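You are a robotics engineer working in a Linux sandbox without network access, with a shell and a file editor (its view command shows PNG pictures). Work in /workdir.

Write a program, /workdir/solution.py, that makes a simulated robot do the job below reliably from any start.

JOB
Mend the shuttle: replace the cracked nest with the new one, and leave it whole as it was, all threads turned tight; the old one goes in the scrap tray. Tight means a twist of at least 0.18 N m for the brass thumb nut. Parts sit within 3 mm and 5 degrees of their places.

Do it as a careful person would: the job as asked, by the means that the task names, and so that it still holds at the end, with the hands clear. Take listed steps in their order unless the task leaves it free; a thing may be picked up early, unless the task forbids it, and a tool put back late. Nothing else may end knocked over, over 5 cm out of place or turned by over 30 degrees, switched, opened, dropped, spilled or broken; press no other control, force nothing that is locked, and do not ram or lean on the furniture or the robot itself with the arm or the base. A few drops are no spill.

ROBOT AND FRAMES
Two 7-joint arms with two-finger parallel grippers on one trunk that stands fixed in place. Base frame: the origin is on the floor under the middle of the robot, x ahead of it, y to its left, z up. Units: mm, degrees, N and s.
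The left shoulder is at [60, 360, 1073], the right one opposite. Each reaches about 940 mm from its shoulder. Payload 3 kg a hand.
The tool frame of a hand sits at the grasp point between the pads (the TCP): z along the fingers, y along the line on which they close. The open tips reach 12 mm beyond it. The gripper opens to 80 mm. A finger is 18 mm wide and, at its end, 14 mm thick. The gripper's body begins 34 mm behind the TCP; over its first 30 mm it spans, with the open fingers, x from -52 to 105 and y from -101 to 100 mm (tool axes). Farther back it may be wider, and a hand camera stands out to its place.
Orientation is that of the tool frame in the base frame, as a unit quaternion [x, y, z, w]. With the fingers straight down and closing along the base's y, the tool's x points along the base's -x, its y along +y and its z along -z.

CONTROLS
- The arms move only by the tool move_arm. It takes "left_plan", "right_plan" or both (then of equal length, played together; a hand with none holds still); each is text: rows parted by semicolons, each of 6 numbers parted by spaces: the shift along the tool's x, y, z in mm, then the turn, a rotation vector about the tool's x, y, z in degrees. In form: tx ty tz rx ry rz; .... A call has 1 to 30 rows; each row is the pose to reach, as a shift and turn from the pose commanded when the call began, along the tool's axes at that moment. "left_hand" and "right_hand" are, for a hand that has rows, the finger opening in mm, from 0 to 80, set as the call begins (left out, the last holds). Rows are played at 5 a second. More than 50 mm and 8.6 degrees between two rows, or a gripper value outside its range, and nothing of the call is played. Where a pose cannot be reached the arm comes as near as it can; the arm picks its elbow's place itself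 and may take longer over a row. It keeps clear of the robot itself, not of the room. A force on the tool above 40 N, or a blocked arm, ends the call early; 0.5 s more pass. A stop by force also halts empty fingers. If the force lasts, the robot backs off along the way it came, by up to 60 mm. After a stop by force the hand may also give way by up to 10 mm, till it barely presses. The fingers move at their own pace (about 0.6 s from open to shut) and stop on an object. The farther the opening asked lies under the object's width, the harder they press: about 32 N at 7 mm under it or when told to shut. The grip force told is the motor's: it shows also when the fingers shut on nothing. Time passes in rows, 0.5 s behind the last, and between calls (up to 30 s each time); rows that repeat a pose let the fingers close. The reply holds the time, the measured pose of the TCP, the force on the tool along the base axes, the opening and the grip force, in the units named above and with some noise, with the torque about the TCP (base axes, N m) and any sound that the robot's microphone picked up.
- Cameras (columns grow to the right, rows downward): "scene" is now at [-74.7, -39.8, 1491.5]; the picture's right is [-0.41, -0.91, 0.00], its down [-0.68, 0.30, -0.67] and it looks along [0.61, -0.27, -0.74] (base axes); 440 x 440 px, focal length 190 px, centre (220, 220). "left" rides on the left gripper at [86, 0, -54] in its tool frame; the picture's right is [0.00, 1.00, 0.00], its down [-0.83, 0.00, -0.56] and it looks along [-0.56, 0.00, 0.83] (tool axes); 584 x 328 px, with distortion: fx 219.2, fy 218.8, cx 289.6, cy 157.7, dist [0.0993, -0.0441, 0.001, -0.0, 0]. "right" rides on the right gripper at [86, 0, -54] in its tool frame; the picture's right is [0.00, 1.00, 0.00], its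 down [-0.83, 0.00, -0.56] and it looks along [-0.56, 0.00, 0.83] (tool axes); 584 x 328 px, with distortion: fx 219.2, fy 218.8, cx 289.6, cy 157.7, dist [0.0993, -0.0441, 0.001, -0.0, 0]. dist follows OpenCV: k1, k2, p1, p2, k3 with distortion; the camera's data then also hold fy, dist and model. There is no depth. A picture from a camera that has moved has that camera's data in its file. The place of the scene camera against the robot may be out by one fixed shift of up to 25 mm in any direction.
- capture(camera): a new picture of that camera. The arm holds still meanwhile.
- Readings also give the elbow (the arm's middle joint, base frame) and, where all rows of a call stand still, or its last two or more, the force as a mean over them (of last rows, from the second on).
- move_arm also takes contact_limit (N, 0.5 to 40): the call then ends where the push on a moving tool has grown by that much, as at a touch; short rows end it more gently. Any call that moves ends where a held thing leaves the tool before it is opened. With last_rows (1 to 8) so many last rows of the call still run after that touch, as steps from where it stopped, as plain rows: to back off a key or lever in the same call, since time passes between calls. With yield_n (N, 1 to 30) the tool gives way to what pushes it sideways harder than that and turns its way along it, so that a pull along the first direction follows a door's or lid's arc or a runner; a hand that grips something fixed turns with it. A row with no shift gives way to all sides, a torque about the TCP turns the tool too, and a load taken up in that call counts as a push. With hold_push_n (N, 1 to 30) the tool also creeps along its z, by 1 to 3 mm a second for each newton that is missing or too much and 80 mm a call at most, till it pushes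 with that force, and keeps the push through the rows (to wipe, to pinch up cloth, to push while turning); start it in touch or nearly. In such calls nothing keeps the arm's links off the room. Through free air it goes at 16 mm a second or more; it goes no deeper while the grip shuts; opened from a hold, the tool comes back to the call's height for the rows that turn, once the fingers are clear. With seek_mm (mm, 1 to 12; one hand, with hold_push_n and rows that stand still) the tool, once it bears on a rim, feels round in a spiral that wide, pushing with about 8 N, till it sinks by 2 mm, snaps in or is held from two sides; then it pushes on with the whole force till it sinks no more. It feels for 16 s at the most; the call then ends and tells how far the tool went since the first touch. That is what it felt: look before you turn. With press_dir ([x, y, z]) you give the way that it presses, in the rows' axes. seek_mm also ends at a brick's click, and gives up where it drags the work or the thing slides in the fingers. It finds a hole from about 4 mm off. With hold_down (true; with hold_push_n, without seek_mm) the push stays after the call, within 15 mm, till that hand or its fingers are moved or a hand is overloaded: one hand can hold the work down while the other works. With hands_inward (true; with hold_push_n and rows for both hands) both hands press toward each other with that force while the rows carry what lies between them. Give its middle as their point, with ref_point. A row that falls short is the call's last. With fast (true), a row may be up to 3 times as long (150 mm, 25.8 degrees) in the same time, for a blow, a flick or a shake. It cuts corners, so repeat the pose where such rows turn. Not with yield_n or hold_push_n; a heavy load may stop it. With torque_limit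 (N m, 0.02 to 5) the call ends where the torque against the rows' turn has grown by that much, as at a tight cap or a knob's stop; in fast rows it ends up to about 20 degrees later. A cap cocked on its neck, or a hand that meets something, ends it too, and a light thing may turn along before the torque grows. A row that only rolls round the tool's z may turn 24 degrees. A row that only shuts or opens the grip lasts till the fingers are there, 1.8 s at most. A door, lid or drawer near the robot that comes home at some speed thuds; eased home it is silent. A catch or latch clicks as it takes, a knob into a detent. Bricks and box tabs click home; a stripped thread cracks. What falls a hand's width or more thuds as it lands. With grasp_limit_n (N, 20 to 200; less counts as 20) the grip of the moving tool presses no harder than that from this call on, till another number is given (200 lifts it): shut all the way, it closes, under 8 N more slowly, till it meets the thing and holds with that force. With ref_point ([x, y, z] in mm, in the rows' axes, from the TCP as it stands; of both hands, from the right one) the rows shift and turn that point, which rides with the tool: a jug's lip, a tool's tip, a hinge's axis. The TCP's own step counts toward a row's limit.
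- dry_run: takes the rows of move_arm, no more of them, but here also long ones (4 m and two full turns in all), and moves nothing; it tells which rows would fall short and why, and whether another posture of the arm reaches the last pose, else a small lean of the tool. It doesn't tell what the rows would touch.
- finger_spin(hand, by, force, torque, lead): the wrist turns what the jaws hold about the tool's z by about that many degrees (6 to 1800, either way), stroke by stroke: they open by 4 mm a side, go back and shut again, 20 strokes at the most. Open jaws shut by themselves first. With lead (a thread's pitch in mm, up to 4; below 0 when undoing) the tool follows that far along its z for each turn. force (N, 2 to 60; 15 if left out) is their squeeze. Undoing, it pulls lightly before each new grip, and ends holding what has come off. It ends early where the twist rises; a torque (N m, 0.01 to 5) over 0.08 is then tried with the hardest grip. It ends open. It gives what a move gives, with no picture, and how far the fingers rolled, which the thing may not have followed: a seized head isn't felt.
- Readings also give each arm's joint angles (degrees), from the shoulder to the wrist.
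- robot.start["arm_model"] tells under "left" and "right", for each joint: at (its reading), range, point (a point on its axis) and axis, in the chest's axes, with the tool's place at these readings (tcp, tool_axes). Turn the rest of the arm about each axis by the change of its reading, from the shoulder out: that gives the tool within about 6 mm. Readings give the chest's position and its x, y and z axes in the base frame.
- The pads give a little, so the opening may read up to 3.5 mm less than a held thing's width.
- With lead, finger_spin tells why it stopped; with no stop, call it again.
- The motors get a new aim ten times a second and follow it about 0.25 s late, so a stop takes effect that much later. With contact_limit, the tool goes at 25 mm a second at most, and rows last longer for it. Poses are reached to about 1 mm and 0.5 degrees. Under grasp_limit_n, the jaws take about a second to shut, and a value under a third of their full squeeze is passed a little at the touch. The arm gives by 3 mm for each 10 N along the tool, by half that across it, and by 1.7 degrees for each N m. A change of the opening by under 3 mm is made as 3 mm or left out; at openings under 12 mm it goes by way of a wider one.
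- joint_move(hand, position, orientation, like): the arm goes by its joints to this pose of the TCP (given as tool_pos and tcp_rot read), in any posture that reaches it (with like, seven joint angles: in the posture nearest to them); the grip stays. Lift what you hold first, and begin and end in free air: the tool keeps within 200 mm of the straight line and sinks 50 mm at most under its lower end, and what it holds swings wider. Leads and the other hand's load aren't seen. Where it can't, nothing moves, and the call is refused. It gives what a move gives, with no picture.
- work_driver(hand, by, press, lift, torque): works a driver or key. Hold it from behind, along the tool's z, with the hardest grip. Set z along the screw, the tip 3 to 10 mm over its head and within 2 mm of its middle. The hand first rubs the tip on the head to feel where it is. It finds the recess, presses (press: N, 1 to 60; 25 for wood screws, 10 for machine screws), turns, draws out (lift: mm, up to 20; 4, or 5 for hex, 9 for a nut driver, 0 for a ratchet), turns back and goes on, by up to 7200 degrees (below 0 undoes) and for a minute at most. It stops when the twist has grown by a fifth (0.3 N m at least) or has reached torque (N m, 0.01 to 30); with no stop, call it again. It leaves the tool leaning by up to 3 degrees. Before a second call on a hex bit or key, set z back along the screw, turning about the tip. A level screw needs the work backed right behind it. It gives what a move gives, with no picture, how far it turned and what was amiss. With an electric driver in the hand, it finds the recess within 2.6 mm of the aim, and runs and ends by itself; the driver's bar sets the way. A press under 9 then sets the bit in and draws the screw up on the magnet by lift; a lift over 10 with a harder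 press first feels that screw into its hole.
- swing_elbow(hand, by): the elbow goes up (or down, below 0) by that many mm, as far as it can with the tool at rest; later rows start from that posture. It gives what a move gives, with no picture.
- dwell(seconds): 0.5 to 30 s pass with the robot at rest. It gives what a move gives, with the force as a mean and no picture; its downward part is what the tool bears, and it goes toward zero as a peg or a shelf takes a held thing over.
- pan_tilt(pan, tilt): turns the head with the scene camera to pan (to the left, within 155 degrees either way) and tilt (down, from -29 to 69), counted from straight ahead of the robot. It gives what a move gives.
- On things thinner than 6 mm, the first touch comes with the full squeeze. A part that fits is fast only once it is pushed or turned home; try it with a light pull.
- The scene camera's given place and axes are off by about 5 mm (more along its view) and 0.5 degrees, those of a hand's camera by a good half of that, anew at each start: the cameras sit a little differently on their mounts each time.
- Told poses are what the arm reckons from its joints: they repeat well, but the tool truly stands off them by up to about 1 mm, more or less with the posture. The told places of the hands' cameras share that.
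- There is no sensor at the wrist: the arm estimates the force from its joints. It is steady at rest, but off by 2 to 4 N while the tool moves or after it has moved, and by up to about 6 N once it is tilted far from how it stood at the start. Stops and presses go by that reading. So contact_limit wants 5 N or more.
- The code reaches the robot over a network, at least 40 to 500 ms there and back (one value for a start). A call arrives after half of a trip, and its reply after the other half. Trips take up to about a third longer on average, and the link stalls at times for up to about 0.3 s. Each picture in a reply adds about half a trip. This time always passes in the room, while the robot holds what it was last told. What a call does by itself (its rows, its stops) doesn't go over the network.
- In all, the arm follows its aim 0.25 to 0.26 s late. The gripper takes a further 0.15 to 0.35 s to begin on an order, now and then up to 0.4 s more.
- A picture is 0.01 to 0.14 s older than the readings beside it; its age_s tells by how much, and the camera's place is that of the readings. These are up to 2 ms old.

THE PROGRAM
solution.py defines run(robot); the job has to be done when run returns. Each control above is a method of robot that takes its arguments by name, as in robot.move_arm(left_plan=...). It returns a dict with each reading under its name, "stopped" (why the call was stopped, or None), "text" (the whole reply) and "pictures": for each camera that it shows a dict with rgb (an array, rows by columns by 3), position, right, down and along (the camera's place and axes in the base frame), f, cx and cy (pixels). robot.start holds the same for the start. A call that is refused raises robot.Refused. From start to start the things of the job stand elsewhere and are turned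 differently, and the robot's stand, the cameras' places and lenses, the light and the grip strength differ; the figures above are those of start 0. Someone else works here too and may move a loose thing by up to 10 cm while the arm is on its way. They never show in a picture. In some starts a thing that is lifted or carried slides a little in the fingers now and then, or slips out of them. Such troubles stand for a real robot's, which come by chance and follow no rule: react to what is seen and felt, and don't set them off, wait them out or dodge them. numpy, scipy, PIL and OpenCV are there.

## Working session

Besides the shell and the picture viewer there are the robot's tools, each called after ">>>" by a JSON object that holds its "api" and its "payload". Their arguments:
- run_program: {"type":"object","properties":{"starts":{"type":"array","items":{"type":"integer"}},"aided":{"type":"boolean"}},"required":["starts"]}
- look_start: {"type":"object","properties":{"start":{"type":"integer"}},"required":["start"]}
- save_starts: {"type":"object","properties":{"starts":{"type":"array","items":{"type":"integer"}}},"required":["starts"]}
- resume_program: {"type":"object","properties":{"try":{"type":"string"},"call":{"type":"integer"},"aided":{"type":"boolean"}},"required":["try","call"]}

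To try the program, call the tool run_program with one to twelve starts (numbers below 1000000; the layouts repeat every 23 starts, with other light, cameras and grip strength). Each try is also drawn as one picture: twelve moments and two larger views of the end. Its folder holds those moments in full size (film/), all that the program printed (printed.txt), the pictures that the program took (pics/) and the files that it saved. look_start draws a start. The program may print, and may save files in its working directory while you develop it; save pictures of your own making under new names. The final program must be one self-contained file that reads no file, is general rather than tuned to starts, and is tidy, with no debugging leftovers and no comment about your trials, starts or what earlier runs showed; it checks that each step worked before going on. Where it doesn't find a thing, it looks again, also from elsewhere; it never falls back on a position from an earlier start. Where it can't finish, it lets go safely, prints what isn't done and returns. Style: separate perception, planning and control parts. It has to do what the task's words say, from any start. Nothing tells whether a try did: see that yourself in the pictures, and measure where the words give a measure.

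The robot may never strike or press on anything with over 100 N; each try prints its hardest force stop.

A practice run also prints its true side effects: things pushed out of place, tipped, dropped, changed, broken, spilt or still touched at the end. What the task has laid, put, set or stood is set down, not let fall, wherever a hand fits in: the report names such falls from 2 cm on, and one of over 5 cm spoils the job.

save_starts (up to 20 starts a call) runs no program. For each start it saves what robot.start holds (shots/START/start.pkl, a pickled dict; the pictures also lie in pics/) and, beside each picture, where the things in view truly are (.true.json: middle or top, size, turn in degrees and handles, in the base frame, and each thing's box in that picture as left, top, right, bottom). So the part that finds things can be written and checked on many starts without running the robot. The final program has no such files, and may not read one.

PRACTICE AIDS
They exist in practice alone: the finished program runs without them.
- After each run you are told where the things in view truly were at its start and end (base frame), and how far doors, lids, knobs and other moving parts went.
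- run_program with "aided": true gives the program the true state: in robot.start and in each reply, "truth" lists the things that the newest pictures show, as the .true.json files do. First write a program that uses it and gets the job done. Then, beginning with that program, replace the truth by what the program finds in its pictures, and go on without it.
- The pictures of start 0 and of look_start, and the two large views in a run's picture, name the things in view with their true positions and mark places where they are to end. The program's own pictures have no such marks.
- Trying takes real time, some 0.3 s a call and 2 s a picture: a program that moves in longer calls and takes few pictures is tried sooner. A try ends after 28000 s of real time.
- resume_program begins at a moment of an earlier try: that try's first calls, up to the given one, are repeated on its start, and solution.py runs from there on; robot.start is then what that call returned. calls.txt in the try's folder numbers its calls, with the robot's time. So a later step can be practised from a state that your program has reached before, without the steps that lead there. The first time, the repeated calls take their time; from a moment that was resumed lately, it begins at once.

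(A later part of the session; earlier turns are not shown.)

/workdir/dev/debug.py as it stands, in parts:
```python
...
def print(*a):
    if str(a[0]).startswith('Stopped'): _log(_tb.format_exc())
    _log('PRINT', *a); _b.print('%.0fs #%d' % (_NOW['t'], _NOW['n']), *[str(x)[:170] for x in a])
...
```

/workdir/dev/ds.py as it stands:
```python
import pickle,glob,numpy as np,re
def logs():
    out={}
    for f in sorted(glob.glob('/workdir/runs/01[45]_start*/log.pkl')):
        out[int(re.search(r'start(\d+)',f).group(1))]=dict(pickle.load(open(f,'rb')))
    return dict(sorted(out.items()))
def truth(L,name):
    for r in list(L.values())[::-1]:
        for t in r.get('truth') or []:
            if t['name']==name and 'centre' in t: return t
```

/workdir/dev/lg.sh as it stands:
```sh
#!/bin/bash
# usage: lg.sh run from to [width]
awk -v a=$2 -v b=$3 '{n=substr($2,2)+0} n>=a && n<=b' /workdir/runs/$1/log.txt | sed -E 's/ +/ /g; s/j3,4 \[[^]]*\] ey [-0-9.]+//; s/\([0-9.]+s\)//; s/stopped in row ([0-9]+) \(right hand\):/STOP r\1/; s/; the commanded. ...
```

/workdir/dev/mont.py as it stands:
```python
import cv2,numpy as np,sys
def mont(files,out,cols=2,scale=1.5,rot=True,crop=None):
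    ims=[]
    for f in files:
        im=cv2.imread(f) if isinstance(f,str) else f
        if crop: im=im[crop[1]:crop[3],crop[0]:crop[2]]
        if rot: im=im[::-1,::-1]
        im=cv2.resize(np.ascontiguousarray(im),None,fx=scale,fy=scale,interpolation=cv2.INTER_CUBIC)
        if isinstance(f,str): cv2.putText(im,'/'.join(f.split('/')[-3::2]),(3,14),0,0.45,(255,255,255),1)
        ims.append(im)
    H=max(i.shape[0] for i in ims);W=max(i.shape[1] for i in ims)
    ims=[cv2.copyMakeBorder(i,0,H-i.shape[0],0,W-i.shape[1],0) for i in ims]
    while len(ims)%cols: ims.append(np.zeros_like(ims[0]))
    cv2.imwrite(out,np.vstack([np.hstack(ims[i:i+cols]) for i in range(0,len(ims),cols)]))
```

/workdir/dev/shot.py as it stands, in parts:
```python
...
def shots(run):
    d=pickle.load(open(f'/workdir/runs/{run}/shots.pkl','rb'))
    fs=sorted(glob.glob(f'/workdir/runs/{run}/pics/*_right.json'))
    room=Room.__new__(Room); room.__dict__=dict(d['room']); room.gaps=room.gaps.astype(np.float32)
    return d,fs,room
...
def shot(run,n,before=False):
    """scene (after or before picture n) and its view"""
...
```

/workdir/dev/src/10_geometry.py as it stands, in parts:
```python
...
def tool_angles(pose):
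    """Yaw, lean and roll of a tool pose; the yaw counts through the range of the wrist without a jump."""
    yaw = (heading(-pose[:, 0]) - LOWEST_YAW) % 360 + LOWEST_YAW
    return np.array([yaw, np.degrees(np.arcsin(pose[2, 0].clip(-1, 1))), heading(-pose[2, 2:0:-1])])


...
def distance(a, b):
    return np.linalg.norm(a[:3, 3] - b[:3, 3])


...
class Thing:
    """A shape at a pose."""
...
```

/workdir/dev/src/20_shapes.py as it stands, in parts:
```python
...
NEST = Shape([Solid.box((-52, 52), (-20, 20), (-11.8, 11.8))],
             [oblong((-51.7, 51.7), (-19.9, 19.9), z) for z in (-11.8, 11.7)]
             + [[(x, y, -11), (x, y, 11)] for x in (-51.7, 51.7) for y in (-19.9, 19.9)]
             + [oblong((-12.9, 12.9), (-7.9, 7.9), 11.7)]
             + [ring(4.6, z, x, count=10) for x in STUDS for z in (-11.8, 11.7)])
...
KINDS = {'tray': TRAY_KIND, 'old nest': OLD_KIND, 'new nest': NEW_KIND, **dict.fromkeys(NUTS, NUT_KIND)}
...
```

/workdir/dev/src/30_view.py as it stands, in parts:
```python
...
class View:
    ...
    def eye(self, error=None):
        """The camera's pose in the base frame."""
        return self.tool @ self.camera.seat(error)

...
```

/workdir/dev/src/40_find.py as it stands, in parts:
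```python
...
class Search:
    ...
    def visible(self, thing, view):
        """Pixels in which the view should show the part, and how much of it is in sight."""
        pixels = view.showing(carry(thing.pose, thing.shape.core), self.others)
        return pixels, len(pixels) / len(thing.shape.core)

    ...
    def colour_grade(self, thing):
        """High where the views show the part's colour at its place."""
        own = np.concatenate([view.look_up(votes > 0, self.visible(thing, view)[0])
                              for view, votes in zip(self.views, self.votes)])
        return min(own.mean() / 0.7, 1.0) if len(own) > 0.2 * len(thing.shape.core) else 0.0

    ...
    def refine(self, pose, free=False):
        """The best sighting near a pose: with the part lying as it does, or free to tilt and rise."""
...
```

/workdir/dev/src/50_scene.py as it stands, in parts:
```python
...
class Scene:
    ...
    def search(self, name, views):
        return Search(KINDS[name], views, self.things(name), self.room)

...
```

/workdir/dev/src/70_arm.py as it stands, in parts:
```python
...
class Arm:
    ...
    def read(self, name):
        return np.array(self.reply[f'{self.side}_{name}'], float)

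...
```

```bash
cd /workdir && cat dev/load.py | head -30; cat > tmp/t30.py <<'EOF'
exec(open('/workdir/dev/shot.py').read())
import os
for run in sorted(os.path.basename(p) for p in glob.glob('/workdir/runs/02[5789]_*')):
    d,fs,room=shots(run)
    for s in d['shots']:
        if s['held']=='old nest' and 'tray' in s['parts'] and np.linalg.norm((s['tool']-s['parts']['tray'])[:2,3])<50:
            sc,v=shot(run,s['n'],before=True)
            if 'tray' not in sc.parts: continue
            v.cover.append(Thing(NEST,v.tool@s['hold']))
            se=sc.search('tray',[v]); k=sc.parts['tray']
            r=se.refine(k.pose)
            print(run,s['n'],'in sight %.2f grade %.2f colour %.2f moved %.1f'%(se.visible(k,v)[1],r.grade,se.colour_grade(k),distance(r.thing.pose,k.pose)),'h %.0f'%(s['tool'][2,3]-720),tool_angles(s['tool']).round())
EOF
python tmp/t30.py
```

```text
import sys,glob,pickle,time
sys.path.insert(0,'/workdir/dev')
for _f in sorted(glob.glob('/workdir/dev/src/*.py')): exec(compile(open(_f).read(),_f,'exec'))
from ds import logs,truth
from mont import mont
np.set_printoptions(precision=2,suppress=True,linewidth=220)
def told(p):
    T=np.eye(4); R=np.c_[p['right'],p['down'],p['along']]; U,_,V=np.linalg.svd(R); T[:3,:3]=U@V; T[:3,3]=p['position']; return T
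OPENS={'nut90':44,'nut0':44,'new':64,'shut':0}
def views(L,cam,tags):
    return [View(L[t]['pictures']['right'],told(L[t]['pictures']['right'])@inverse(CAMERA_SEAT),OPENS.get(t,80),cam) for t in tags]
def draw(v,things,center=None,half=(130,90),S=3,reach=1.5):
    im=cv2.resize((255*(v.rgb[:,:,::-1]/255)**.8).astype(np.uint8),None,fx=S,fy=S,interpolation=cv2.INTER_CUBIC)
    for th in things:
        idx,n,e,c=v.trace(th,v.eye(),[o for o in things if o is not th]+v.cover,reach); px=v.project(carry(th.pose,th.shape.points[idx]))
        for p,q,w in zip(px,e,c):
            cv2.circle(im,tuple(np.round((p+.5)*S-.5).astype(int)),1,(255,0,255) if w>.3 and np.linalg.norm(p-q)<.7 else (0,0,255) if w>.3 else (255,255,0),-1)
    if center is not None:
        u,w=(v.project(np.array(center,float))*S).clip(-500,2500).astype(int); im=cv2.copyMakeBorder(im,2000,2000,2000,2000,0)
        im=im[w+2000-half[1]*S:w+2000+half[1]*S,u+2000-half[0]*S:u+2000+half[0]*S]
    return np.ascontiguousarray(im[::-1,::-1])
025_start12 121 in sight 0.63 grade 0.86 colour 0.80 moved 2.7 h 76 [-12. -20.  -0.]
025_start13 138 in sight 0.51 grade 0.93 colour 1.00 moved 0.6 h 69 [ 3. -0.  0.]
025_start14 120 in sight 0.47 grade 0.92 colour 0.98 moved 0.8 h 70 [ 6.  1. -0.]
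025_start16 121 in sight 0.54 grade 0.92 colour 1.00 moved 0.2 h 73 [19. 11.  0.]
025_start18 117 in sight 0.51 grade 0.94 colour 1.00 moved 2.3 h 70 [-4.  1.  0.]
025_start19 119 in sight 0.51 grade 0.92 colour 1.00 moved 1.3 h 70 [-10.   0.  -0.]
025_start7 118 in sight 0.50 grade 0.92 colour 1.00 moved 3.7 h 69 [-14.   0.   0.]
025_start8 117 in sight 0.51 grade 0.71 colour 1.00 moved 1.2 h 69 [6. 0. 0.]
027_start10 141 in sight 0.86 grade 0.91 colour 1.00 moved 1.5 h 113 [ 66. -20.  -3.]
027_start10 175 in sight 0.51 grade 0.88 colour 0.81 moved 1.4 h 70 [-24.  -9.   0.]
027_start10 196 in sight 0.51 grade 0.98 colour 1.00 moved 0.3 h 70 [156.  20.   0.]
027_start26 158 in sight 0.50 grade 0.94 colour 1.00 moved 0.6 h 66 [ 5. -0.  0.]
027_start28 145 in sight 0.62 grade 0.96 colour 1.00 moved 1.2 h 74 [-12.  14.  -0.]
027_start29 143 in sight 0.52 grade 0.93 colour 1.00 moved 2.4 h 67 [-8.  8. -0.]
027_start31 140 in sight 0.48 grade 0.94 colour 1.00 moved 0.6 h 67 [ 4. -8.  0.]
028_start1 164 in sight 0.52 grade 0.92 colour 1.00 moved 1.0 h 67 [-14.   2.  -0.]
028_start12 176 in sight 0.54 grade 0.83 colour 0.82 moved 1.6 h 73 [-12. -10.  -0.]
028_start15 151 in sight 0.61 grade 0.95 colour 1.00 moved 0.8 h 76 [38. -0. -1.]
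028_start23 169 in sight 0.51 grade 0.94 colour 1.00 moved 1.0 h 68 [-1.  0.  0.]
028_start4 157 in sight 0.53 grade 0.94 colour 0.85 moved 3.9 h 68 [10. -7.  0.]
028_start9 148 in sight 0.53 grade 0.90 colour 0.91 moved 2.1 h 68 [ 20. -10.  -0.]
029_start0 117 in sight 0.46 grade 0.84 colour 0.71 moved 2.8 h 67 [15.  0. -0.]
029_start0 141 in sight 0.53 grade 0.15 colour 0.28 moved 1.2 h 67 [14.  0. -0.]
029_start0 146 in sight 0.53 grade 0.11 colour 0.25 moved 0.0 h 66 [14.  0. -0.]
029_start0 170 in sight 0.53 grade 0.13 colour 0.28 moved 0.2 h 67 [14.  0.  0.]
029_start0 175 in sight 0.53 grade 0.11 colour 0.23 moved 0.3 h 67 [14.  0.  0.]
029_start0 199 in sight 0.53 grade 0.12 colour 0.27 moved 0.2 h 67 [14. -0. -0.]
029_start0 204 in sight 0.53 grade 0.12 colour 0.28 moved 0.8 h 67 [14. -0. -0.]
029_start0 228 in sight 0.53 grade 0.14 colour 0.27 moved 0.8 h 67 [14.  0.  0.]
029_start0 313 in sight 0.53 grade 0.95 colour 1.00 moved 1.0 h 66 [-1.  1.  0.]
029_start10 185 in sight 0.50 grade 0.68 colour 1.00 moved 0.4 h 73 [ 68. -10.   0.]
029_start10 188 in sight 0.53 grade 0.90 colour 0.80 moved 2.5 h 73 [-22.  -9.   0.]
029_start10 191 in sight 0.53 grade 0.92 colour 0.95 moved 0.3 h 76 [-22.  -9.   0.]
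029_start13 123 in sight 0.34 grade 0.96 colour 1.00 moved 0.8 h 65 [17. -0.  0.]
029_start13 128 in sight 0.51 grade 0.40 colour 1.00 moved 0.9 h 66 [16. -0.  0.]
029_start13 150 in sight 0.52 grade 0.93 colour 1.00 moved 2.1 h 66 [ 3.  0. -0.]
029_start2 123 in sight 0.50 grade 0.96 colour 1.00 moved 0.7 h 67 [-0.  0.  0.]
029_start5 119 in sight 0.30 grade 0.86 colour 1.00 moved 1.2 h 65 [-28.  -0.   0.]
029_start5 145 in sight 0.50 grade 0.93 colour 1.00 moved 2.8 h 66 [-13.   0.   0.]
029_start7 154 in sight 0.51 grade 0.92 colour 1.00 moved 3.7 h 67 [-26.   1.  -0.]
029_start7 179 in sight 0.51 grade 0.85 colour 1.00 moved 1.5 h 66 [-13.   0.  -0.]
```

```bash
cd /workdir && cat > tmp/t31.py <<'EOF'
exec(open('/workdir/dev/shot.py').read())
import os
from multiprocessing import Pool
def job(run):
    d,fs,room=shots(run); out=[]
    for s in d['shots'][1:]:
        if 'tray' not in s['parts']: continue
        sc,v=shot(run,s['n'],before=True)
        if 'tray' not in sc.parts: continue
        if s['held']: v.cover.append(Thing(KINDS[s['held']].shape,v.tool@s['hold']))
        se=sc.search('tray',[v]); k=sc.parts['tray']
        ins=se.visible(k,v)[1]; dh=np.linalg.norm((k.pose-v.eye())[:2,3])
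        if ins>0.2 and dh<200:
            r=se.refine(k.pose)
            out.append((round(r.grade,2),round(ins,2),run,s['n'],round(dh),round(distance(r.thing.pose,k.pose),1),s['held']))
    return out
runs=sorted(os.path.basename(p) for p in glob.glob('/workdir/runs/02[578]_*'))
with Pool(4) as p: rows=sorted(sum(p.map(job,runs),[]))
print(len(rows))
for r in rows[:25]: print(r)
print(sorted(rows,key=lambda r:-r[5])[:10])
EOF
nproc; time python tmp/t31.py; grep -B6 -A3 "fell short" runs/023_start7/log.txt | cut -c1-330
```

```text
2
218
(np.float64(0.0), 0.23, '025_start7', 260, 180, np.float64(0.0), None)
(np.float64(0.71), 0.51, '025_start8', 117, 84, np.float64(1.2), 'old nest')
(np.float64(0.77), 1.0, '027_start28', 966, 109, np.float64(0.5), None)
(np.float64(0.81), 1.0, '028_start23', 157, 149, np.float64(1.2), None)
(np.float64(0.83), 0.39, '028_start15', 274, 144, np.float64(0.5), None)
(np.float64(0.83), 0.54, '028_start12', 176, 133, np.float64(1.6), 'old nest')
(np.float64(0.84), 0.94, '028_start4', 162, 113, np.float64(0.0), None)
(np.float64(0.84), 1.0, '028_start23', 153, 138, np.float64(2.2), None)
(np.float64(0.85), 0.68, '028_start23', 161, 78, np.float64(0.6), None)
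(np.float64(0.85), 0.74, '027_start10', 138, 129, np.float64(1.4), None)
(np.float64(0.85), 0.99, '028_start15', 135, 158, np.float64(0.3), None)
(np.float64(0.85), 1.0, '027_start28', 389, 110, np.float64(2.6), None)
(np.float64(0.86), 0.63, '025_start12', 121, 137, np.float64(2.7), 'old nest')
(np.float64(0.86), 0.74, '028_start23', 155, 101, np.float64(0.8), None)
(np.float64(0.86), 0.91, '025_start14', 125, 111, np.float64(0.3), None)
(np.float64(0.86), 0.99, '027_start10', 135, 129, np.float64(0.4), None)
(np.float64(0.86), 1.0, '025_start12', 126, 137, np.float64(0.2), None)
(np.float64(0.87), 0.89, '027_start26', 637, 136, np.float64(3.3), None)
(np.float64(0.88), 0.51, '027_start10', 175, 122, np.float64(1.4), 'old nest')
(np.float64(0.88), 0.62, '028_start23', 159, 31, np.float64(0.6), None)
(np.float64(0.88), 0.83, '025_start16', 289, 138, np.float64(4.3), None)
(np.float64(0.88), 0.89, '025_start8', 268, 138, np.float64(0.6), None)
(np.float64(0.88), 0.97, '028_start12', 181, 133, np.float64(0.2), None)
(np.float64(0.88), 1.0, '027_start10', 126, 133, np.float64(0.5), None)
(np.float64(0.88), 1.0, '027_start17', 120, 134, np.float64(2.8), None)
[(np.float64(0.94), 0.89, '028_start4', 401, 136, np.float64(10.8), None), (np.float64(0.98), 0.68, '028_start4', 125, 187, np.float64(8.5), None), (np.float64(0.92), 0.93, '027_start10', 124, 194, np.float64(7.3), None), (np.float64(0.98), 1.0, '027_start28', 832, 139, np.float64(5.4), None), (np.float64(0.93), 1.0, '027_start32', 126, 129, np.float64(5.2), None), (np.float64(0.9), 0.89, '027_start31', 373, 135, np.float64(4.9), None), (np.float64(0.91), 1.0, '027_start28', 534, 112, np.float64(4.8), None), (np.float64(0.9), 0.84, '027_start32', 318, 141, np.float64(4.6), None), (np.float64(0.94), 1.0, '027_start28', 481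, 139, np.float64(4.5), None), (np.float64(0.9), 0.87, '025_start12', 263, 140, np.float64(4.4), None)]
 272.5 #134    . observe green 0.90 (0.0s)
 274.5 #135    move_ plan=2 hand=0.0 -> [ 759.7 -373.9  734.3] [2.2 0.  0.2] w 39.5 g 42.3 F [0.3, 0.0, 0.3] Tz 0.05 j3,4 [1.4, 86.1] ey -369.7 
 277.4 #136    move_ plan=2 contact_limit=15 -> [ 759.4 -374.1  789.7] [2.2 0.  0.2] w 39.5 g 41.7 F [-1.1, 0.1, -2.5] Tz -0.1 j3,4 [1.6, 89.1] ey -369.9 
 277.4 #137    . in_hand 0.92 [ 0.  -0.1  3.1] axis [  0.3  -0.1 -57.3] (0.3s)
 277.4 #137    . observe  (0.3s)
 282.1 #138    move_ plan=13 -> [ 770.7 -246.1  793.1] [90.4  0.5  0.3] w 39.5 g 41.6 F [-1.3, -2.0, 6.0] Tz 0.17 j3,4 [18.1, 82.3] ey -361.0 
 282.1 #138 PRINT Trouble: the arm fell short of its aim
 282.1 #138 BACK_OFF
 283.6 #139    move_ plan=4 contact_limit=12 -> [ 769.3 -245.8  795.6] [90.2 -0.2  0.2] w 39.5 g 41.3 F [0.1, 0.1, -3.2] Tz -0.06 j3,4 [18.5, 83.0] ey -363.0 
 284.8 #140    move_ plan=1 hand=51.5 -> [ 769.2 -245.8  796.8] [90.2 -0.2  0.2] w 51.8 g 0.1 F [0.0, 0.4, -1.8] Tz -0.12 j3,4 [18.6, 83.1] ey -363.0 
real	0m49.503s
user	1m32.275s
sys	0m4.541s
```

```bash
cd /workdir && dev/lg.sh 029_start7 48 75 200; echo ......; dev/lg.sh 029_start7 114 140 200
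```

```text
 102.6 #48 m11 hand=39.0 -> [ 770.5 -282.9 775.7] [-100.6 -0.3 -0. ] w 38.5 g 0.1 F [-0.3, -0.4, -1.0] Tz -0.04  
 104.2 #49 m2 hand=0.0 -> [ 769.8 -283. 776.4] [-99.7 0.2 -0.1] w 26.6 g 42.0 F [0.2, 0.0, -0.9] Tz 0.07  
 107.0 #50 m10 -> [ 769.7 -282.9 777.9] [120.7 -0.2 0.3] w 26.6 g 41.7 F [-0.3, 0.3, -0.2] Tz -0.16  
 109.3 #51 m8 contact_limit=6 -> [ 769.5 -282.8 785.8] [120.4 -0.2 0.3] w 26.6 g 42.5 F [-0.1, -0.3, -1.9] Tz 0.03  
 110.7 #52 m1 contact_limit=15 -> [ 769.7 -283. 796.4] [120.4 -0.2 0.3] w 0.0 g 32.8 F [-0.8, -1.0, -0.4] Tz -0.27  STOP r1 the held thing left the tool
 110.7 #52 PRINT Trouble: the first nut slipped out of the fingers
 110.7 #52 BACK_OFF
 111.9 #53 m1 hand=12.0 -> [ 769.7 -282.9 796.3] [120.4 -0.2 0.3] w 11.9 g 0.0 F [-0.9, -1.0, -0.4] Tz -0.27  
 112.9 #54 m1 contact_limit=15 -> [ 769.7 -283.2 799.1] [120.4 -0.2 0.3] w 11.9 g 0.1 F [-0.3, -0.9, -2.1] Tz -0.14  
 112.9 #54 HUNT first nut
 113.9 #55 m1 -> [ 769.4 -283.1 803.7] [120.4 -0.2 0.3] w 11.9 g 0.0 F [-0.3, 0.0, -2.7] Tz -0.01  
 118.1 #56 m17 hand=80.0 -> [ 717.1 -283.2 869.6] [ 0. -0.1 -0. ] w 80.1 g 0.1 F [0.0, -0.5, -1.4] Tz -0.1  
 118.1 #57 . anywhere brass 0.87 [ 775.3 -283.2 767.1] h-30.0 t0.0 
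 118.1 #57 . observe orange 0.99, green 0.96 ERR first nut [ 5.3 -0.2 -6.9] 
 118.1 #57 PARK first nut
 118.1 #57 PUSH_FREE first nut
 121.9 #58 m3 hand=0.0 -> [ 748. -284.2 835.7] [ 0. -0. 0.1] w 0.0 g 33.0 F [0.3, -1.0, -1.4] Tz 0.07  
 121.9 #59 . anywhere brass 0.76 [ 775. -282.6 767.1] h-90.0 t0.0 
 121.9 #59 . observe shuttle 0.82 [ 769.4 -245.2 719.8] h90.1 t0.0, green 0.94, brass 0.77 ERR first nut [ 5.1 0.3 -6.9] 
 126.1 #60 m2 contact_limit=8 -> [ 747.8 -284.1 792.5] [ 0. -0. 0.1] w 0.0 g 32.5 F [1.2, -0.1, -1.0] Tz 0.13  STOP r2 the force on the tool changed by as much as was asked
 126.1 #60 PRINT Trouble: STOP r2 the force on the tool changed by as much as was asked
 126.1 #60 BACK_OFF
 127.5 #61 m1 hand=12.0 -> [ 747.8 -284.1 792.4] [ 0. -0. 0.1] w 11.9 g 0.1 F [0.7, 0.1, -1.2] Tz 0.2  
 128.5 #62 m1 contact_limit=15 -> [ 747.8 -284.1 799.4] [ 0. -0.1 0.1] w 11.9 g 0.1 F [0.3, 0.8, -1.8] Tz -0.04  
 128.5 #62 PARK first nut
 128.5 #62 PICK_UP first nut
 128.5 #62 . grasp first nut [ 775.1 -282.7 770.1] [ 0. -0. -0.] off [0. 0. 3.] op 44 
 130.3 #63 m2 hand=44.0 -> [ 775.1 -282.6 824.3] [ 0. -0. 0.1] w 44.1 g 0.0 F [1.0, 0.0, -0.7] Tz 0.06  
 130.3 #64 . anywhere brass 0.91 [ 767.9 -283.1 776.1] h120.0 t0.0 
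 130.3 #64 . observe shuttle 0.86 [ 769.6 -245.4 719.6] h90.0 t0.0, green 0.94, brass 0.71 ERR first nut [-2.1 -0.1 2.1] 
 130.3 #64 . grasp first nut [ 767.9 -283.1 779.1] [ 0. -0. -0.] off [0. 0. 3.] op 44 
 132.3 #65 m1 hand=44.0 -> [ 768. -282.6 833.6] [ 0. -0.1 0.1] w 44.1 g 0.2 F [-0.2, 0.3, -1.6] Tz 0.0  
 135.4 #66 m2 contact_limit=8 -> [ 768.1 -282.7 779.5] [ 0. 0. -0.5] w 44.1 g 0.0 F [0.1, 0.6, 0.4] Tz 0.01  
 135.4 #67 . observe shuttle 0.77 [ 769.2 -245.2 719.7] h89.9 t0.0, green 0.89, brass 0.86 ERR first nut [-2.1 0.1 2.1] 
 138.1 #68 m2 hand=0.0 -> [ 768.1 -283. 779.5] [-0. -0.1 -0.5] w 26.9 g 42.5 F [0.4, -0.9, 0.2] Tz 0.0  
 139.4 #69 m2 contact_limit=15 -> [ 767.7 -283. 779.3] [ 0. 0.1 -0.5] w 26.9 g 42.5 F [0.4, -1.2, -0.9] Tz 0.24  STOP r1 the force on the tool changed by as much as was asked
 139.4 #69 PRINT Trouble: STOP r1 the force on the tool changed by as much as was asked
 139.4 #69 BACK_OFF
 142.4 #70 m11 contact_limit=12 -> [ 768. -282.7 801.6] [ 0. 0. -0.5] w 26.9 g 42.9 F [-1.3, -0.1, -3.2] Tz -0.1  
 142.4 #70 PARK first nut
 142.4 #70 SET_ASIDE
 142.4 #70 SET_DOWN
 144.7 #71 m7 -> [ 655.8 -275.1 782.8] [ 0. 0.2 -0.1] w 26.9 g 41.8 F [1.2, -0.4, -2.8] Tz -0.13  
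 144.7 #72 . in_hand 0.92 [-1.7 -0.1 5.1] axis [ 0. 0. -57.3] 
 144.7 #72 . observe green 0.94 
 146.6 #73 m1 -> [ 654. -274.9 785. ] [ 0. -0.2 -0. ] w 26.9 g 42.0 F [-0.1, -0.8, -2.3] Tz -0.01  
 150.3 #74 m16 contact_limit=6 -> [ 653.7 -275.4 736.7] [ 0. -0.2 -0. ] w 26.9 g 41.8 F [-0.3, -2.2, -0.3] Tz 0.15  STOP r7 the force on the tool changed by as much as was asked
 150.3 #74 . touch_down 0.5 
 151.8 #75 m1 hand=38.9 -> [ 653.7 -275.4 736.6] [ 0. -0.2 -0. ] w 38.8 g 0.0 F [-0.3, -2.0, -0.2] Tz 0.16  
......
 235.5 #114 m10 -> [ 769.8 -207.1 778.4] [120.3 -0.3 0.3] w 26.6 g 41.9 F [-0.8, 0.2, 0.6] Tz 0.09  
 237.8 #115 m8 contact_limit=6 -> [ 769.4 -207.2 786.5] [120.1 -0.3 0.3] w 26.6 g 41.8 F [-0.2, 0.6, -2.1] Tz -0.07  
 239.1 #116 m1 contact_limit=15 -> [ 769.1 -207.2 796.1] [120.1 -0.4 0.2] w 27.6 g 0.0 F [1.9, -1.0, -1.6] Tz -0.08  
 239.1 #117 . in_hand 0.70 [ 7.5 -0.1 13.9] axis [ 2.3 -0.1 -57.3] 
 239.1 #117 . observe shuttle 0.82 [ 769.4 -244.8 719.6] h89.9 t0.0, orange 0.94, brass 0.94  ERR second nut [ 2.8 -5.9 8.6] 
 239.1 #117 SET_ASIDE
 239.1 #117 SET_DOWN
 240.9 #118 m8 -> [ 764.1 -205.8 796.2] [121.1 -0.3 0.3] w 0.0 g 31.9 F [1.0, 0.0, -1.3] Tz 0.05  STOP r1 the held thing left the tool
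 240.9 #118 PRINT Trouble: the second nut slipped out of the fingers
 240.9 #118 BACK_OFF
 242.3 #119 m1 hand=12.0 -> [ 764.3 -206. 796.1] [121.1 -0.3 0.3] w 11.9 g 0.0 F [1.0, 0.3, -1.7] Tz 0.02  
 243.3 #120 m1 contact_limit=15 -> [ 764.1 -205.8 799.2] [121.1 -0.3 0.3] w 11.9 g 0.0 F [-0.8, -0.6, -2.2] Tz 0.14  
 243.3 #120 HUNT second nut
 244.3 #121 m1 -> [ 764. -206.1 804.1] [121.1 -0.3 0.3] w 11.9 g 0.0 F [-0.9, -0.3, -2.0] Tz -0.04  
 248.5 #122 m17 hand=80.0 -> [ 711.5 -206.1 868.9] [ 0.1 -0.1 0.1] w 80.1 g 0.1 F [1.2, -1.1, -0.4] Tz 0.08  
 248.5 #123 . anywhere brass 0.89 [ 775.6 -207.1 767.1] h-150.0 t0.0 
 248.5 #123 . observe orange 0.94, green 0.95, brass 0.86 ERR second nut [ 5.6 -0.1 -6.9] 
 248.5 #123 PARK second nut
 248.5 #123 PICK_UP second nut
 248.5 #123 . grasp second nut [ 775.6 -207.1 770.1] [ 0. -0. -0.] off [0. 0. 3.] op 44 
 251.4 #124 m3 hand=44.0 -> [ 775. -206.7 825.1] [0.2 0. 0.1] w 44.1 g 0.1 F [-0.9, -0.2, -1.1] Tz -0.15  
 251.4 #125 . anywhere brass 0.92 [ 768.2 -207. 776.1] h-90.0 t0.0 
 251.4 #125 . observe shuttle 0.81 [ 769.5 -245. 719.8] h90.0 t0.0, orange 0.99, green 0.94, brass 0.71 ERR second nut [-1.8 -0. 2.1] 
 251.4 #125 . grasp second nut [ 768.2 -207. 779.1] [ 0. -0. -0.] off [0. 0. 3.] op 44 
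 253.6 #126 m1 hand=44.0 -> [ 768.5 -206.8 833.9] [ 0.1 -0.1 0.1] w 44.1 g 0.0 F [0.5, 0.0, -0.9] Tz -0.01  
 256.6 #127 m2 contact_limit=8 -> [ 768.2 -206.8 779.1] [ 0.1 -0.1 0.1] w 44.1 g 0.1 F [-0.4, -0.2, -1.0] Tz 0.08  
 256.6 #128 . observe shuttle 0.72 [ 769.1 -245.1 719.6] h90.1 t0.0, green 0.96, brass 0.87 ERR second nut [-1.8 -0.3 2.1] 
 259.1 #129 m2 hand=0.0 -> [ 768.3 -207. 779.4] [-0.3 -0.1 0.1] w 26.9 g 42.0 F [-0.5, -0.5, -0.9] Tz 0.12  
 260.6 #130 m2 contact_limit=15 -> [ 768.2 -207. 779.3] [-0.3 -0. 0.1] w 26.9 g 41.6 F [2.3, 0.2, -0.3] Tz -0.1  STOP r1 the force on the tool changed by as much as was asked
 260.6 #130 PRINT Trouble: STOP r1 the force on the tool changed by as much as was asked
 260.6 #130 BACK_OFF
 263.6 #131 m11 contact_limit=12 -> [ 768.3 -206.7 802.3] [-0.3 -0.1 0.1] w 26.9 g 42.3 F [-0.3, -1.0, -2.0] Tz -0.25  
 263.6 #131 SET_ASIDE
 263.6 #131 SET_DOWN
 265.8 #132 m8 -> [ 637.5 -186.2 782.5] [-0.5 -0.1 -0.1] w 16.8 g 0.2 F [-1.6, -0.2, -0.2] Tz 0.04  STOP r8 the held thing left the tool
 265.8 #132 PRINT Trouble: the second nut slipped out of the fingers
 265.8 #132 BACK_OFF
 267.3 #133 m1 contact_limit=15 -> [ 637.8 -186.2 799.7] [-0.3 0.1 -0.1] w 0.0 g 30.6 F [0.6, 0.9, -1.6] Tz -0.09  
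 267.3 #133 HUNT second nut
 268.4 #134 m1 hand=12.0 -> [ 637.9 -186.1 799.9] [-0.3 0.1 -0.1] w 11.9 g 0.1 F [0.6, 1.0, -1.8] Tz -0.07  
 269.4 #135 m1 -> [ 637.6 -186.1 803. ] [-0.3 0. -0.1] w 11.9 g 0.0 F [2.0, -0.1, -1.6] Tz -0.11  
 270.8 #136 m3 hand=80.0 -> [ 584.5 -186.3 869.4] [ 0.1 -0.2 -0.1] w 80.1 g 0.0 F [1.3, -0.9, -1.1] Tz 0.0  
 270.8 #137 . anywhere brass 0.90 [ 635.9 -193.1 732.9] h-91.3 t90.0 
 270.8 #137 . observe orange 0.92, green 0.95, brass 0.97  
 270.8 #137 . anywhere brass 0.90 [ 635.9 -193.1 732.9] h-91.3 t90.0 
 270.8 #137 . anywhere brass 0.90 [ 635.9 -193.1 732.9] h-91.6 t90.1 
 270.8 #137 EXAMINE second nut
 274.6 #138 m3 -> [ 626.7 -193. 818.9] [ 0.1 -0.1 -0.1] w 80.1 g 0.1 F [-0.2, 1.8, -0.4] Tz -0.02  
 274.6 #139 . anywhere brass 0.71 [ 636.2 -193. 733.7] h-150.8 t54.0 
 274.6 #139 . observe orange 0.93, green 0.94, brass 0.95  
 278.2 #140 m8 -> [ 631. -200.4 820. ] [54.8 0.3 0.1] w 80.1 g 0.0 F [1.0, -0.1, -1.0] Tz -0.2  
```

```bash
cd /workdir && for r in 029_start2 029_start5 029_start13 029_start10; do echo == $r; grep -n "PUSH_FREE" runs/$r/log.txt | while IFS=: read ln rest; do sed -n "${ln},$((ln+16))p" runs/$r/log.txt | sed -E 's/ +/ /g; s/j3,4 \[[^]]*\] ey [-0-9.]+//; s/\([0-9.]+s\)//; s/stopped in row ([0-9]+) \(right hand\):/STOP r\1/; s/; the commanded.*//; s/move_ plan=/m/' | cut -c1-150 | grep -v "observe" | head -11; echo; done; done
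```

```text
== 029_start2
 263.9 #137 PUSH_FREE new nest
 265.7 #138 m3 hand=0.0 -> [ 686.1 -301.7 790. ] [-85.1 0. -0. ] w 0.0 g 31.6 F [0.3, -1.0, -0.5] Tz 0.2  
 268.9 #140 m2 contact_limit=8 -> [ 686.2 -301.2 736. ] [-85.1 0. -0. ] w 0.0 g 31.2 F [-0.2, 1.1, -0.3] Tz 0.23  
 271.3 #141 m1 contact_limit=15 -> [ 689.5 -344.9 735.9] [-85.1 0.2 -0. ] w 0.0 g 30.9 F [1.7, 0.5, -0.2] Tz 0.27  
 272.1 #142 m1 -> [ 689.4 -340.1 735.8] [-85.1 0. -0. ] w 0.0 g 31.9 F [2.3, -0.3, 0.1] Tz 0.2  
 275.0 #143 m2 contact_limit=15 -> [ 690. -340.3 791.5] [-85.1 0. -0. ] w 0.0 g 31.7 F [0.7, 0.5, -1.4] Tz -0.01  
 275.0 #143 HUNT new nest
 276.2 #144 m1 hand=12.0 -> [ 689.9 -340.3 791.2] [-85.1 0. -0. ] w 12.0 g 0.1 F [0.6, 0.4, -1.5] Tz 0.0  
 277.2 #145 m1 -> [ 690. -340.4 804.2] [-85.1 0. -0. ] w 12.0 g 0.1 F [0.2, 0.9, 0.2] Tz 0.03  
 280.2 #146 m12 hand=80.0 -> [ 642.4 -410.8 870.1] [-0.2 -0. 0.3] w 79.9 g 0.0 F [0.5, -0.1, -2.3] Tz 0.15  
 280.2 #147 . anywhere green 0.97 [ 695.3 -405.8 731.9] h94.7 t0.0 

 313.3 #167 PUSH_FREE first nut
 315.6 #168 m3 hand=0.0 -> [ 687.1 -241.8 789.8] [86. 0.1 0.2] w 0.0 g 33.9 F [-0.2, 0.3, -0.6] Tz 0.07  
 318.9 #170 m2 contact_limit=8 -> [ 688.1 -240.9 735.2] [86. 0.1 0.2] w 0.0 g 33.8 F [0.8, -0.5, -0.8] Tz 0.14  
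 320.7 #171 m1 contact_limit=15 -> [ 659.1 -239.3 734.8] [86. 0.1 -0.1] w 0.0 g 34.2 F [0.5, -0.1, -1.1] Tz 0.29  
 321.6 #172 m1 -> [ 662.6 -238.9 734.7] [86. 0.1 -0.1] w 0.0 g 34.0 F [0.2, -0.2, -0.4] Tz 0.13  
 324.4 #173 m2 contact_limit=15 -> [ 662.7 -238.9 789.5] [86. 0.1 -0.1] w 0.0 g 34.7 F [0.1, 0.7, -0.7] Tz -0.04  
 324.4 #173 HUNT first nut
 325.4 #174 m1 hand=12.0 -> [ 662.8 -239. 789.5] [86. 0.1 -0.1] w 12.0 g 0.0 F [0.2, 0.6, -0.7] Tz -0.04  
 326.3 #175 m1 -> [ 662.3 -238.8 803.5] [86. 0.1 -0.1] w 12.0 g 0.1 F [1.2, -0.6, -0.4] Tz 0.19  
 329.3 #176 m12 hand=80.0 -> [ 574.6 -237.4 870.7] [-0.2 0. -0.3] w 79.8 g 0.0 F [0.7, 0.6, -0.2] Tz 0.06  
 329.3 #177 . anywhere brass 0.95 [ 632.6 -237. 731.8] h154.0 t0.0 

== 029_start5
 287.1 #159 PUSH_FREE new nest
 289.0 #160 m3 hand=0.0 -> [ 799. -384.6 789.4] [33.8 0.3 0. ] w 0.0 g 33.9 F [2.5, 0.6, 2.5] Tz -0.29  
 292.0 #162 m2 contact_limit=8 -> [ 799.7 -384.6 734.8] [33.8 0.3 0. ] w 0.0 g 34.0 F [1.7, 1.9, 2.5] Tz -0.13  
 294.3 #163 m1 contact_limit=15 -> [ 763. -408.8 734.8] [33.8 0.3 0. ] w 0.0 g 34.4 F [2.1, -0.5, 4.6] Tz -0.1  
 295.1 #164 m1 -> [ 767. -406.5 734.4] [33.9 0.3 0.2] w 0.0 g 34.3 F [0.2, 0.7, 3.3] Tz -0.17  
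 297.9 #165 m2 contact_limit=15 -> [ 766.8 -406.4 788.7] [33.8 0.3 0.2] w 0.0 g 34.6 F [-0.9, -0.4, 1.9] Tz -0.17  
 297.9 #165 HUNT new nest
 299.1 #166 m1 hand=12.0 -> [ 766.8 -406.4 788.8] [33.8 0.3 0.2] w 12.0 g 0.1 F [-0.8, -0.3, 1.9] Tz -0.17  
 299.9 #167 m1 -> [ 766.4 -406.3 802.5] [33.9 0.3 0.2] w 12.0 g 0.0 F [1.8, 0.4, 3.0] Tz -0.03  
 302.5 #168 m10 hand=80.0 -> [ 600.4 -416.9 868.8] [-15.3 -15.3 -0.4] w 79.5 g 0.1 F [1.1, 1.2, 4.3] Tz -0.17  
 302.5 #169 . anywhere green 0.97 [ 712.9 -442.9 730.8] h33.8 t0.0 

 332.5 #187 PUSH_FREE first nut
 336.4 #188 m14 hand=0.0 -> [ 681.8 -285.5 789.1] [14.1 0. 0.2] w 0.0 g 34.2 F [2.1, -0.1, 3.2] Tz -0.05  
 339.4 #190 m2 contact_limit=8 -> [ 681.6 -286.5 734.1] [14.1 0. 0.2] w 0.0 g 34.0 F [1.2, 2.2, 3.4] Tz -0.06  
 340.9 #191 m1 contact_limit=15 -> [ 659.2 -291.3 734. ] [14.1 0. 0.2] w 0.0 g 34.0 F [0.8, 0.9, 1.5] Tz -0.1  
 341.7 #192 m1 -> [ 662.6 -290.6 733.8] [14.1 0.1 0.2] w 0.0 g 33.5 F [0.2, 0.8, 1.5] Tz -0.03  
 344.4 #193 m2 contact_limit=15 -> [ 662.7 -290.3 788.9] [14.1 0. 0.2] w 0.0 g 34.2 F [1.1, 1.5, 2.7] Tz -0.14  
 344.4 #193 HUNT first nut
 345.6 #194 m1 hand=12.0 -> [ 662.6 -290.4 788.8] [14.1 0. 0.2] w 12.0 g 0.1 F [1.3, 1.4, 2.8] Tz -0.14  
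 346.4 #195 m1 -> [ 662.5 -290.6 802.8] [14.2 0.1 0.2] w 12.0 g 0.0 F [-0.2, 1.4, 0.8] Tz -0.19  
 347.9 #196 m4 hand=80.0 -> [ 582. -299.4 869.1] [ 0.3 0.1 -0.3] w 80.1 g 0.0 F [2.1, -0.2, 2.3] Tz -0.11  
 347.9 #197 . anywhere brass 0.97 [ 638.3 -297. 730.7] h120.0 t0.0 

== 029_start13
 315.4 #163 PUSH_FREE new nest
 317.5 #164 joint -> [ 690.4 -343.6 798.9] [-9.1 0.1 0.4] w 56.8 g 0.0 F [0.3, -1.4, 0.1] Tz 0.07  
 320.8 #165 m13 hand=0.0 -> [ 696.7 -309.8 790.9] [80.9 -0.2 0.1] w 0.0 g 26.7 F [0.0, -1.5, -0.1] Tz -0.01  
 324.1 #167 m2 contact_limit=8 -> [ 697.1 -309.6 735.7] [80.9 -0.2 0.1] w 0.0 g 26.2 F [1.3, -1.6, -1.0] Tz 0.11  
 328.4 #168 m2 contact_limit=15 -> [ 686. -380.4 736.6] [81.2 0.1 -0.1] w 0.0 g 26.4 F [-0.3, -2.2, -0.5] Tz 0.03  
 329.3 #169 m1 -> [ 686.8 -377.1 736.2] [81.2 0.1 -0.1] w 0.0 g 25.8 F [0.3, -1.6, -0.3] Tz -0.03  
 332.2 #170 m2 contact_limit=15 -> [ 687.4 -376.7 791.1] [81.2 0.1 -0.1] w 0.0 g 26.5 F [0.2, 0.1, -0.8] Tz 0.04  
 332.2 #170 HUNT new nest
 333.4 #171 m1 hand=12.0 -> [ 687.4 -376.8 791.1] [81.2 0.1 -0.1] w 12.0 g 0.0 F [0.2, 0.1, -0.8] Tz 0.04  
 334.3 #172 m1 -> [ 686.9 -376.7 803.5] [81.2 0.1 -0.1] w 12.0 g 0.1 F [0.9, 0.0, 0.1] Tz 0.1  
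 337.4 #173 m12 hand=80.0 -> [ 626.6 -415.4 869.2] [ 0. -0.1 0.1] w 80.1 g 0.0 F [-0.1, -0.7, -0.2] Tz 0.07  

 365.9 #193 PUSH_FREE first nut
 369.4 #194 m11 hand=0.0 -> [ 681.5 -232.2 789.8] [14. -0.2 -0.1] w 0.0 g 27.4 F [0.4, -1.5, -1.3] Tz 0.06  
 372.6 #196 m2 contact_limit=8 -> [ 681.6 -232.2 734.8] [14. -0.2 -0.1] w 0.0 g 27.5 F [0.2, -0.7, 1.3] Tz 0.02  
 374.2 #197 m1 contact_limit=15 -> [ 658.5 -237.6 734.4] [14.1 -0.2 -0.1] w 0.0 g 27.4 F [-0.2, -1.6, -0.5] Tz -0.03  
 375.1 #198 m1 -> [ 662.3 -237.2 734.2] [14. -0.1 -0.1] w 0.0 g 27.5 F [-0.2, -1.3, -0.8] Tz -0.08  
 377.9 #199 m2 contact_limit=15 -> [ 662.4 -237.1 789.5] [14.1 -0.2 -0.1] w 0.0 g 26.9 F [0.5, -1.7, 0.5] Tz -0.11  
 377.9 #199 HUNT first nut
 379.2 #200 m1 hand=12.0 -> [ 662.5 -236.9 789.5] [13.7 0.1 -0.2] w 12.0 g 0.0 F [1.2, -1.3, 0.0] Tz -0.13  
 380.1 #201 m1 -> [ 663.1 -237.4 803.1] [13.7 0.1 -0.2] w 12.0 g 0.1 F [-0.1, -1.8, 0.6] Tz 0.02  
 381.6 #202 m4 hand=80.0 -> [ 581. -244.5 869.4] [-0.1 0.1 -0.2] w 79.8 g 0.2 F [0.0, -0.7, -0.3] Tz 0.02  
 381.6 #203 . anywhere brass 0.94 [ 637.3 -243.3 731. ] h-52.0 t0.0 

== 029_start10
 443.4 #206 PUSH_FREE new nest
 445.2 #207 m3 hand=0.0 -> [ 593.5 -412.7 790.2] [-16.2 -0.1 0.1] w 0.0 g 31.6 F [-1.3, -0.8, -1.4] Tz 0.01  
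 448.5 #209 m2 contact_limit=8 -> [ 593.7 -413. 735.7] [-16.2 -0.1 0.1] w 0.0 g 31.7 F [2.0, -0.6, -2.8] Tz 0.13  
 450.8 #210 m1 contact_limit=15 -> [ 634.4 -424.9 735.6] [-16.2 -0.1 0.1] w 0.0 g 31.5 F [0.0, -0.9, -0.9] Tz -0.02  
 451.7 #211 m1 -> [ 630.4 -423.9 735.2] [-16.2 -0.2 0.1] w 0.0 g 31.2 F [-0.6, -0.8, -2.5] Tz 0.02  
 454.5 #212 m2 contact_limit=15 -> [ 630.4 -424.5 790.5] [-16.2 -0.2 0.1] w 0.0 g 31.8 F [2.2, 0.5, -0.9] Tz -0.19  
 454.5 #212 HUNT new nest
 455.6 #213 m1 hand=12.0 -> [ 630.4 -424.4 790.4] [-16.2 -0.1 0.1] w 11.9 g 0.0 F [2.1, 0.6, -0.8] Tz -0.2  
 456.5 #214 m1 -> [ 629.9 -424.4 803.4] [-16.2 -0.1 0.1] w 11.9 g 0.1 F [1.3, -0.3, -1.3] Tz 0.13  
 458.0 #215 m4 hand=80.0 -> [ 591.6 -414.8 869.9] [-15. -15.1 -0.1] w 80.1 g 0.1 F [1.9, -0.1, 0.6] Tz 0.06  
 458.0 #216 . anywhere green 0.96 [ 693.5 -442.7 731.7] h163.6 t0.0 

 480.7 #231 PUSH_FREE first nut
 480.7 #231 PRINT Trouble: there is no room to grasp the first nut
 480.7 #231 BACK_OFF
 480.7 #231 FIT new nest
 480.7 #231 PICK_UP new nest
 480.7 #231 . grasp new nest [ 745.3 -377.6 740.7] [-21.4 10. -0. ] off [-1.6 0. 8.9] op 57 
 486.3 #232 m5 hand=57.0 -> [ 744.9 -378.1 795.5] [-21.5 10.2 -0.1] w 57.0 g 0.0 F [1.5, -0.6, -1.5] Tz 0.09  
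 486.3 #233 . grasp new nest [ 745.3 -377.8 740.7] [-21.4 10. -0. ] off [-1.6 0. 8.9] op 57 
 487.6 #234 m1 hand=57.0 -> [ 744.9 -378.1 795.5] [-21.5 10.2 -0.1] w 57.0 g 0.1 F [1.7, -0.5, -1.9] Tz 0.11  
 490.5 #235 m2 contact_limit=8 -> [ 745.5 -378. 740.5] [-21.5 10.2 -0.1] w 57.0 g 0.0 F [0.5, -1.0, -2.1] Tz 0.08  
 492.8 #237 m2 hand=0.0 -> [ 745.4 -377.8 740.6] [-21.5 10.2 -0.1] w 39.5 g 41.7 F [0.4, -1.7, -1.9] Tz 0.04  
```

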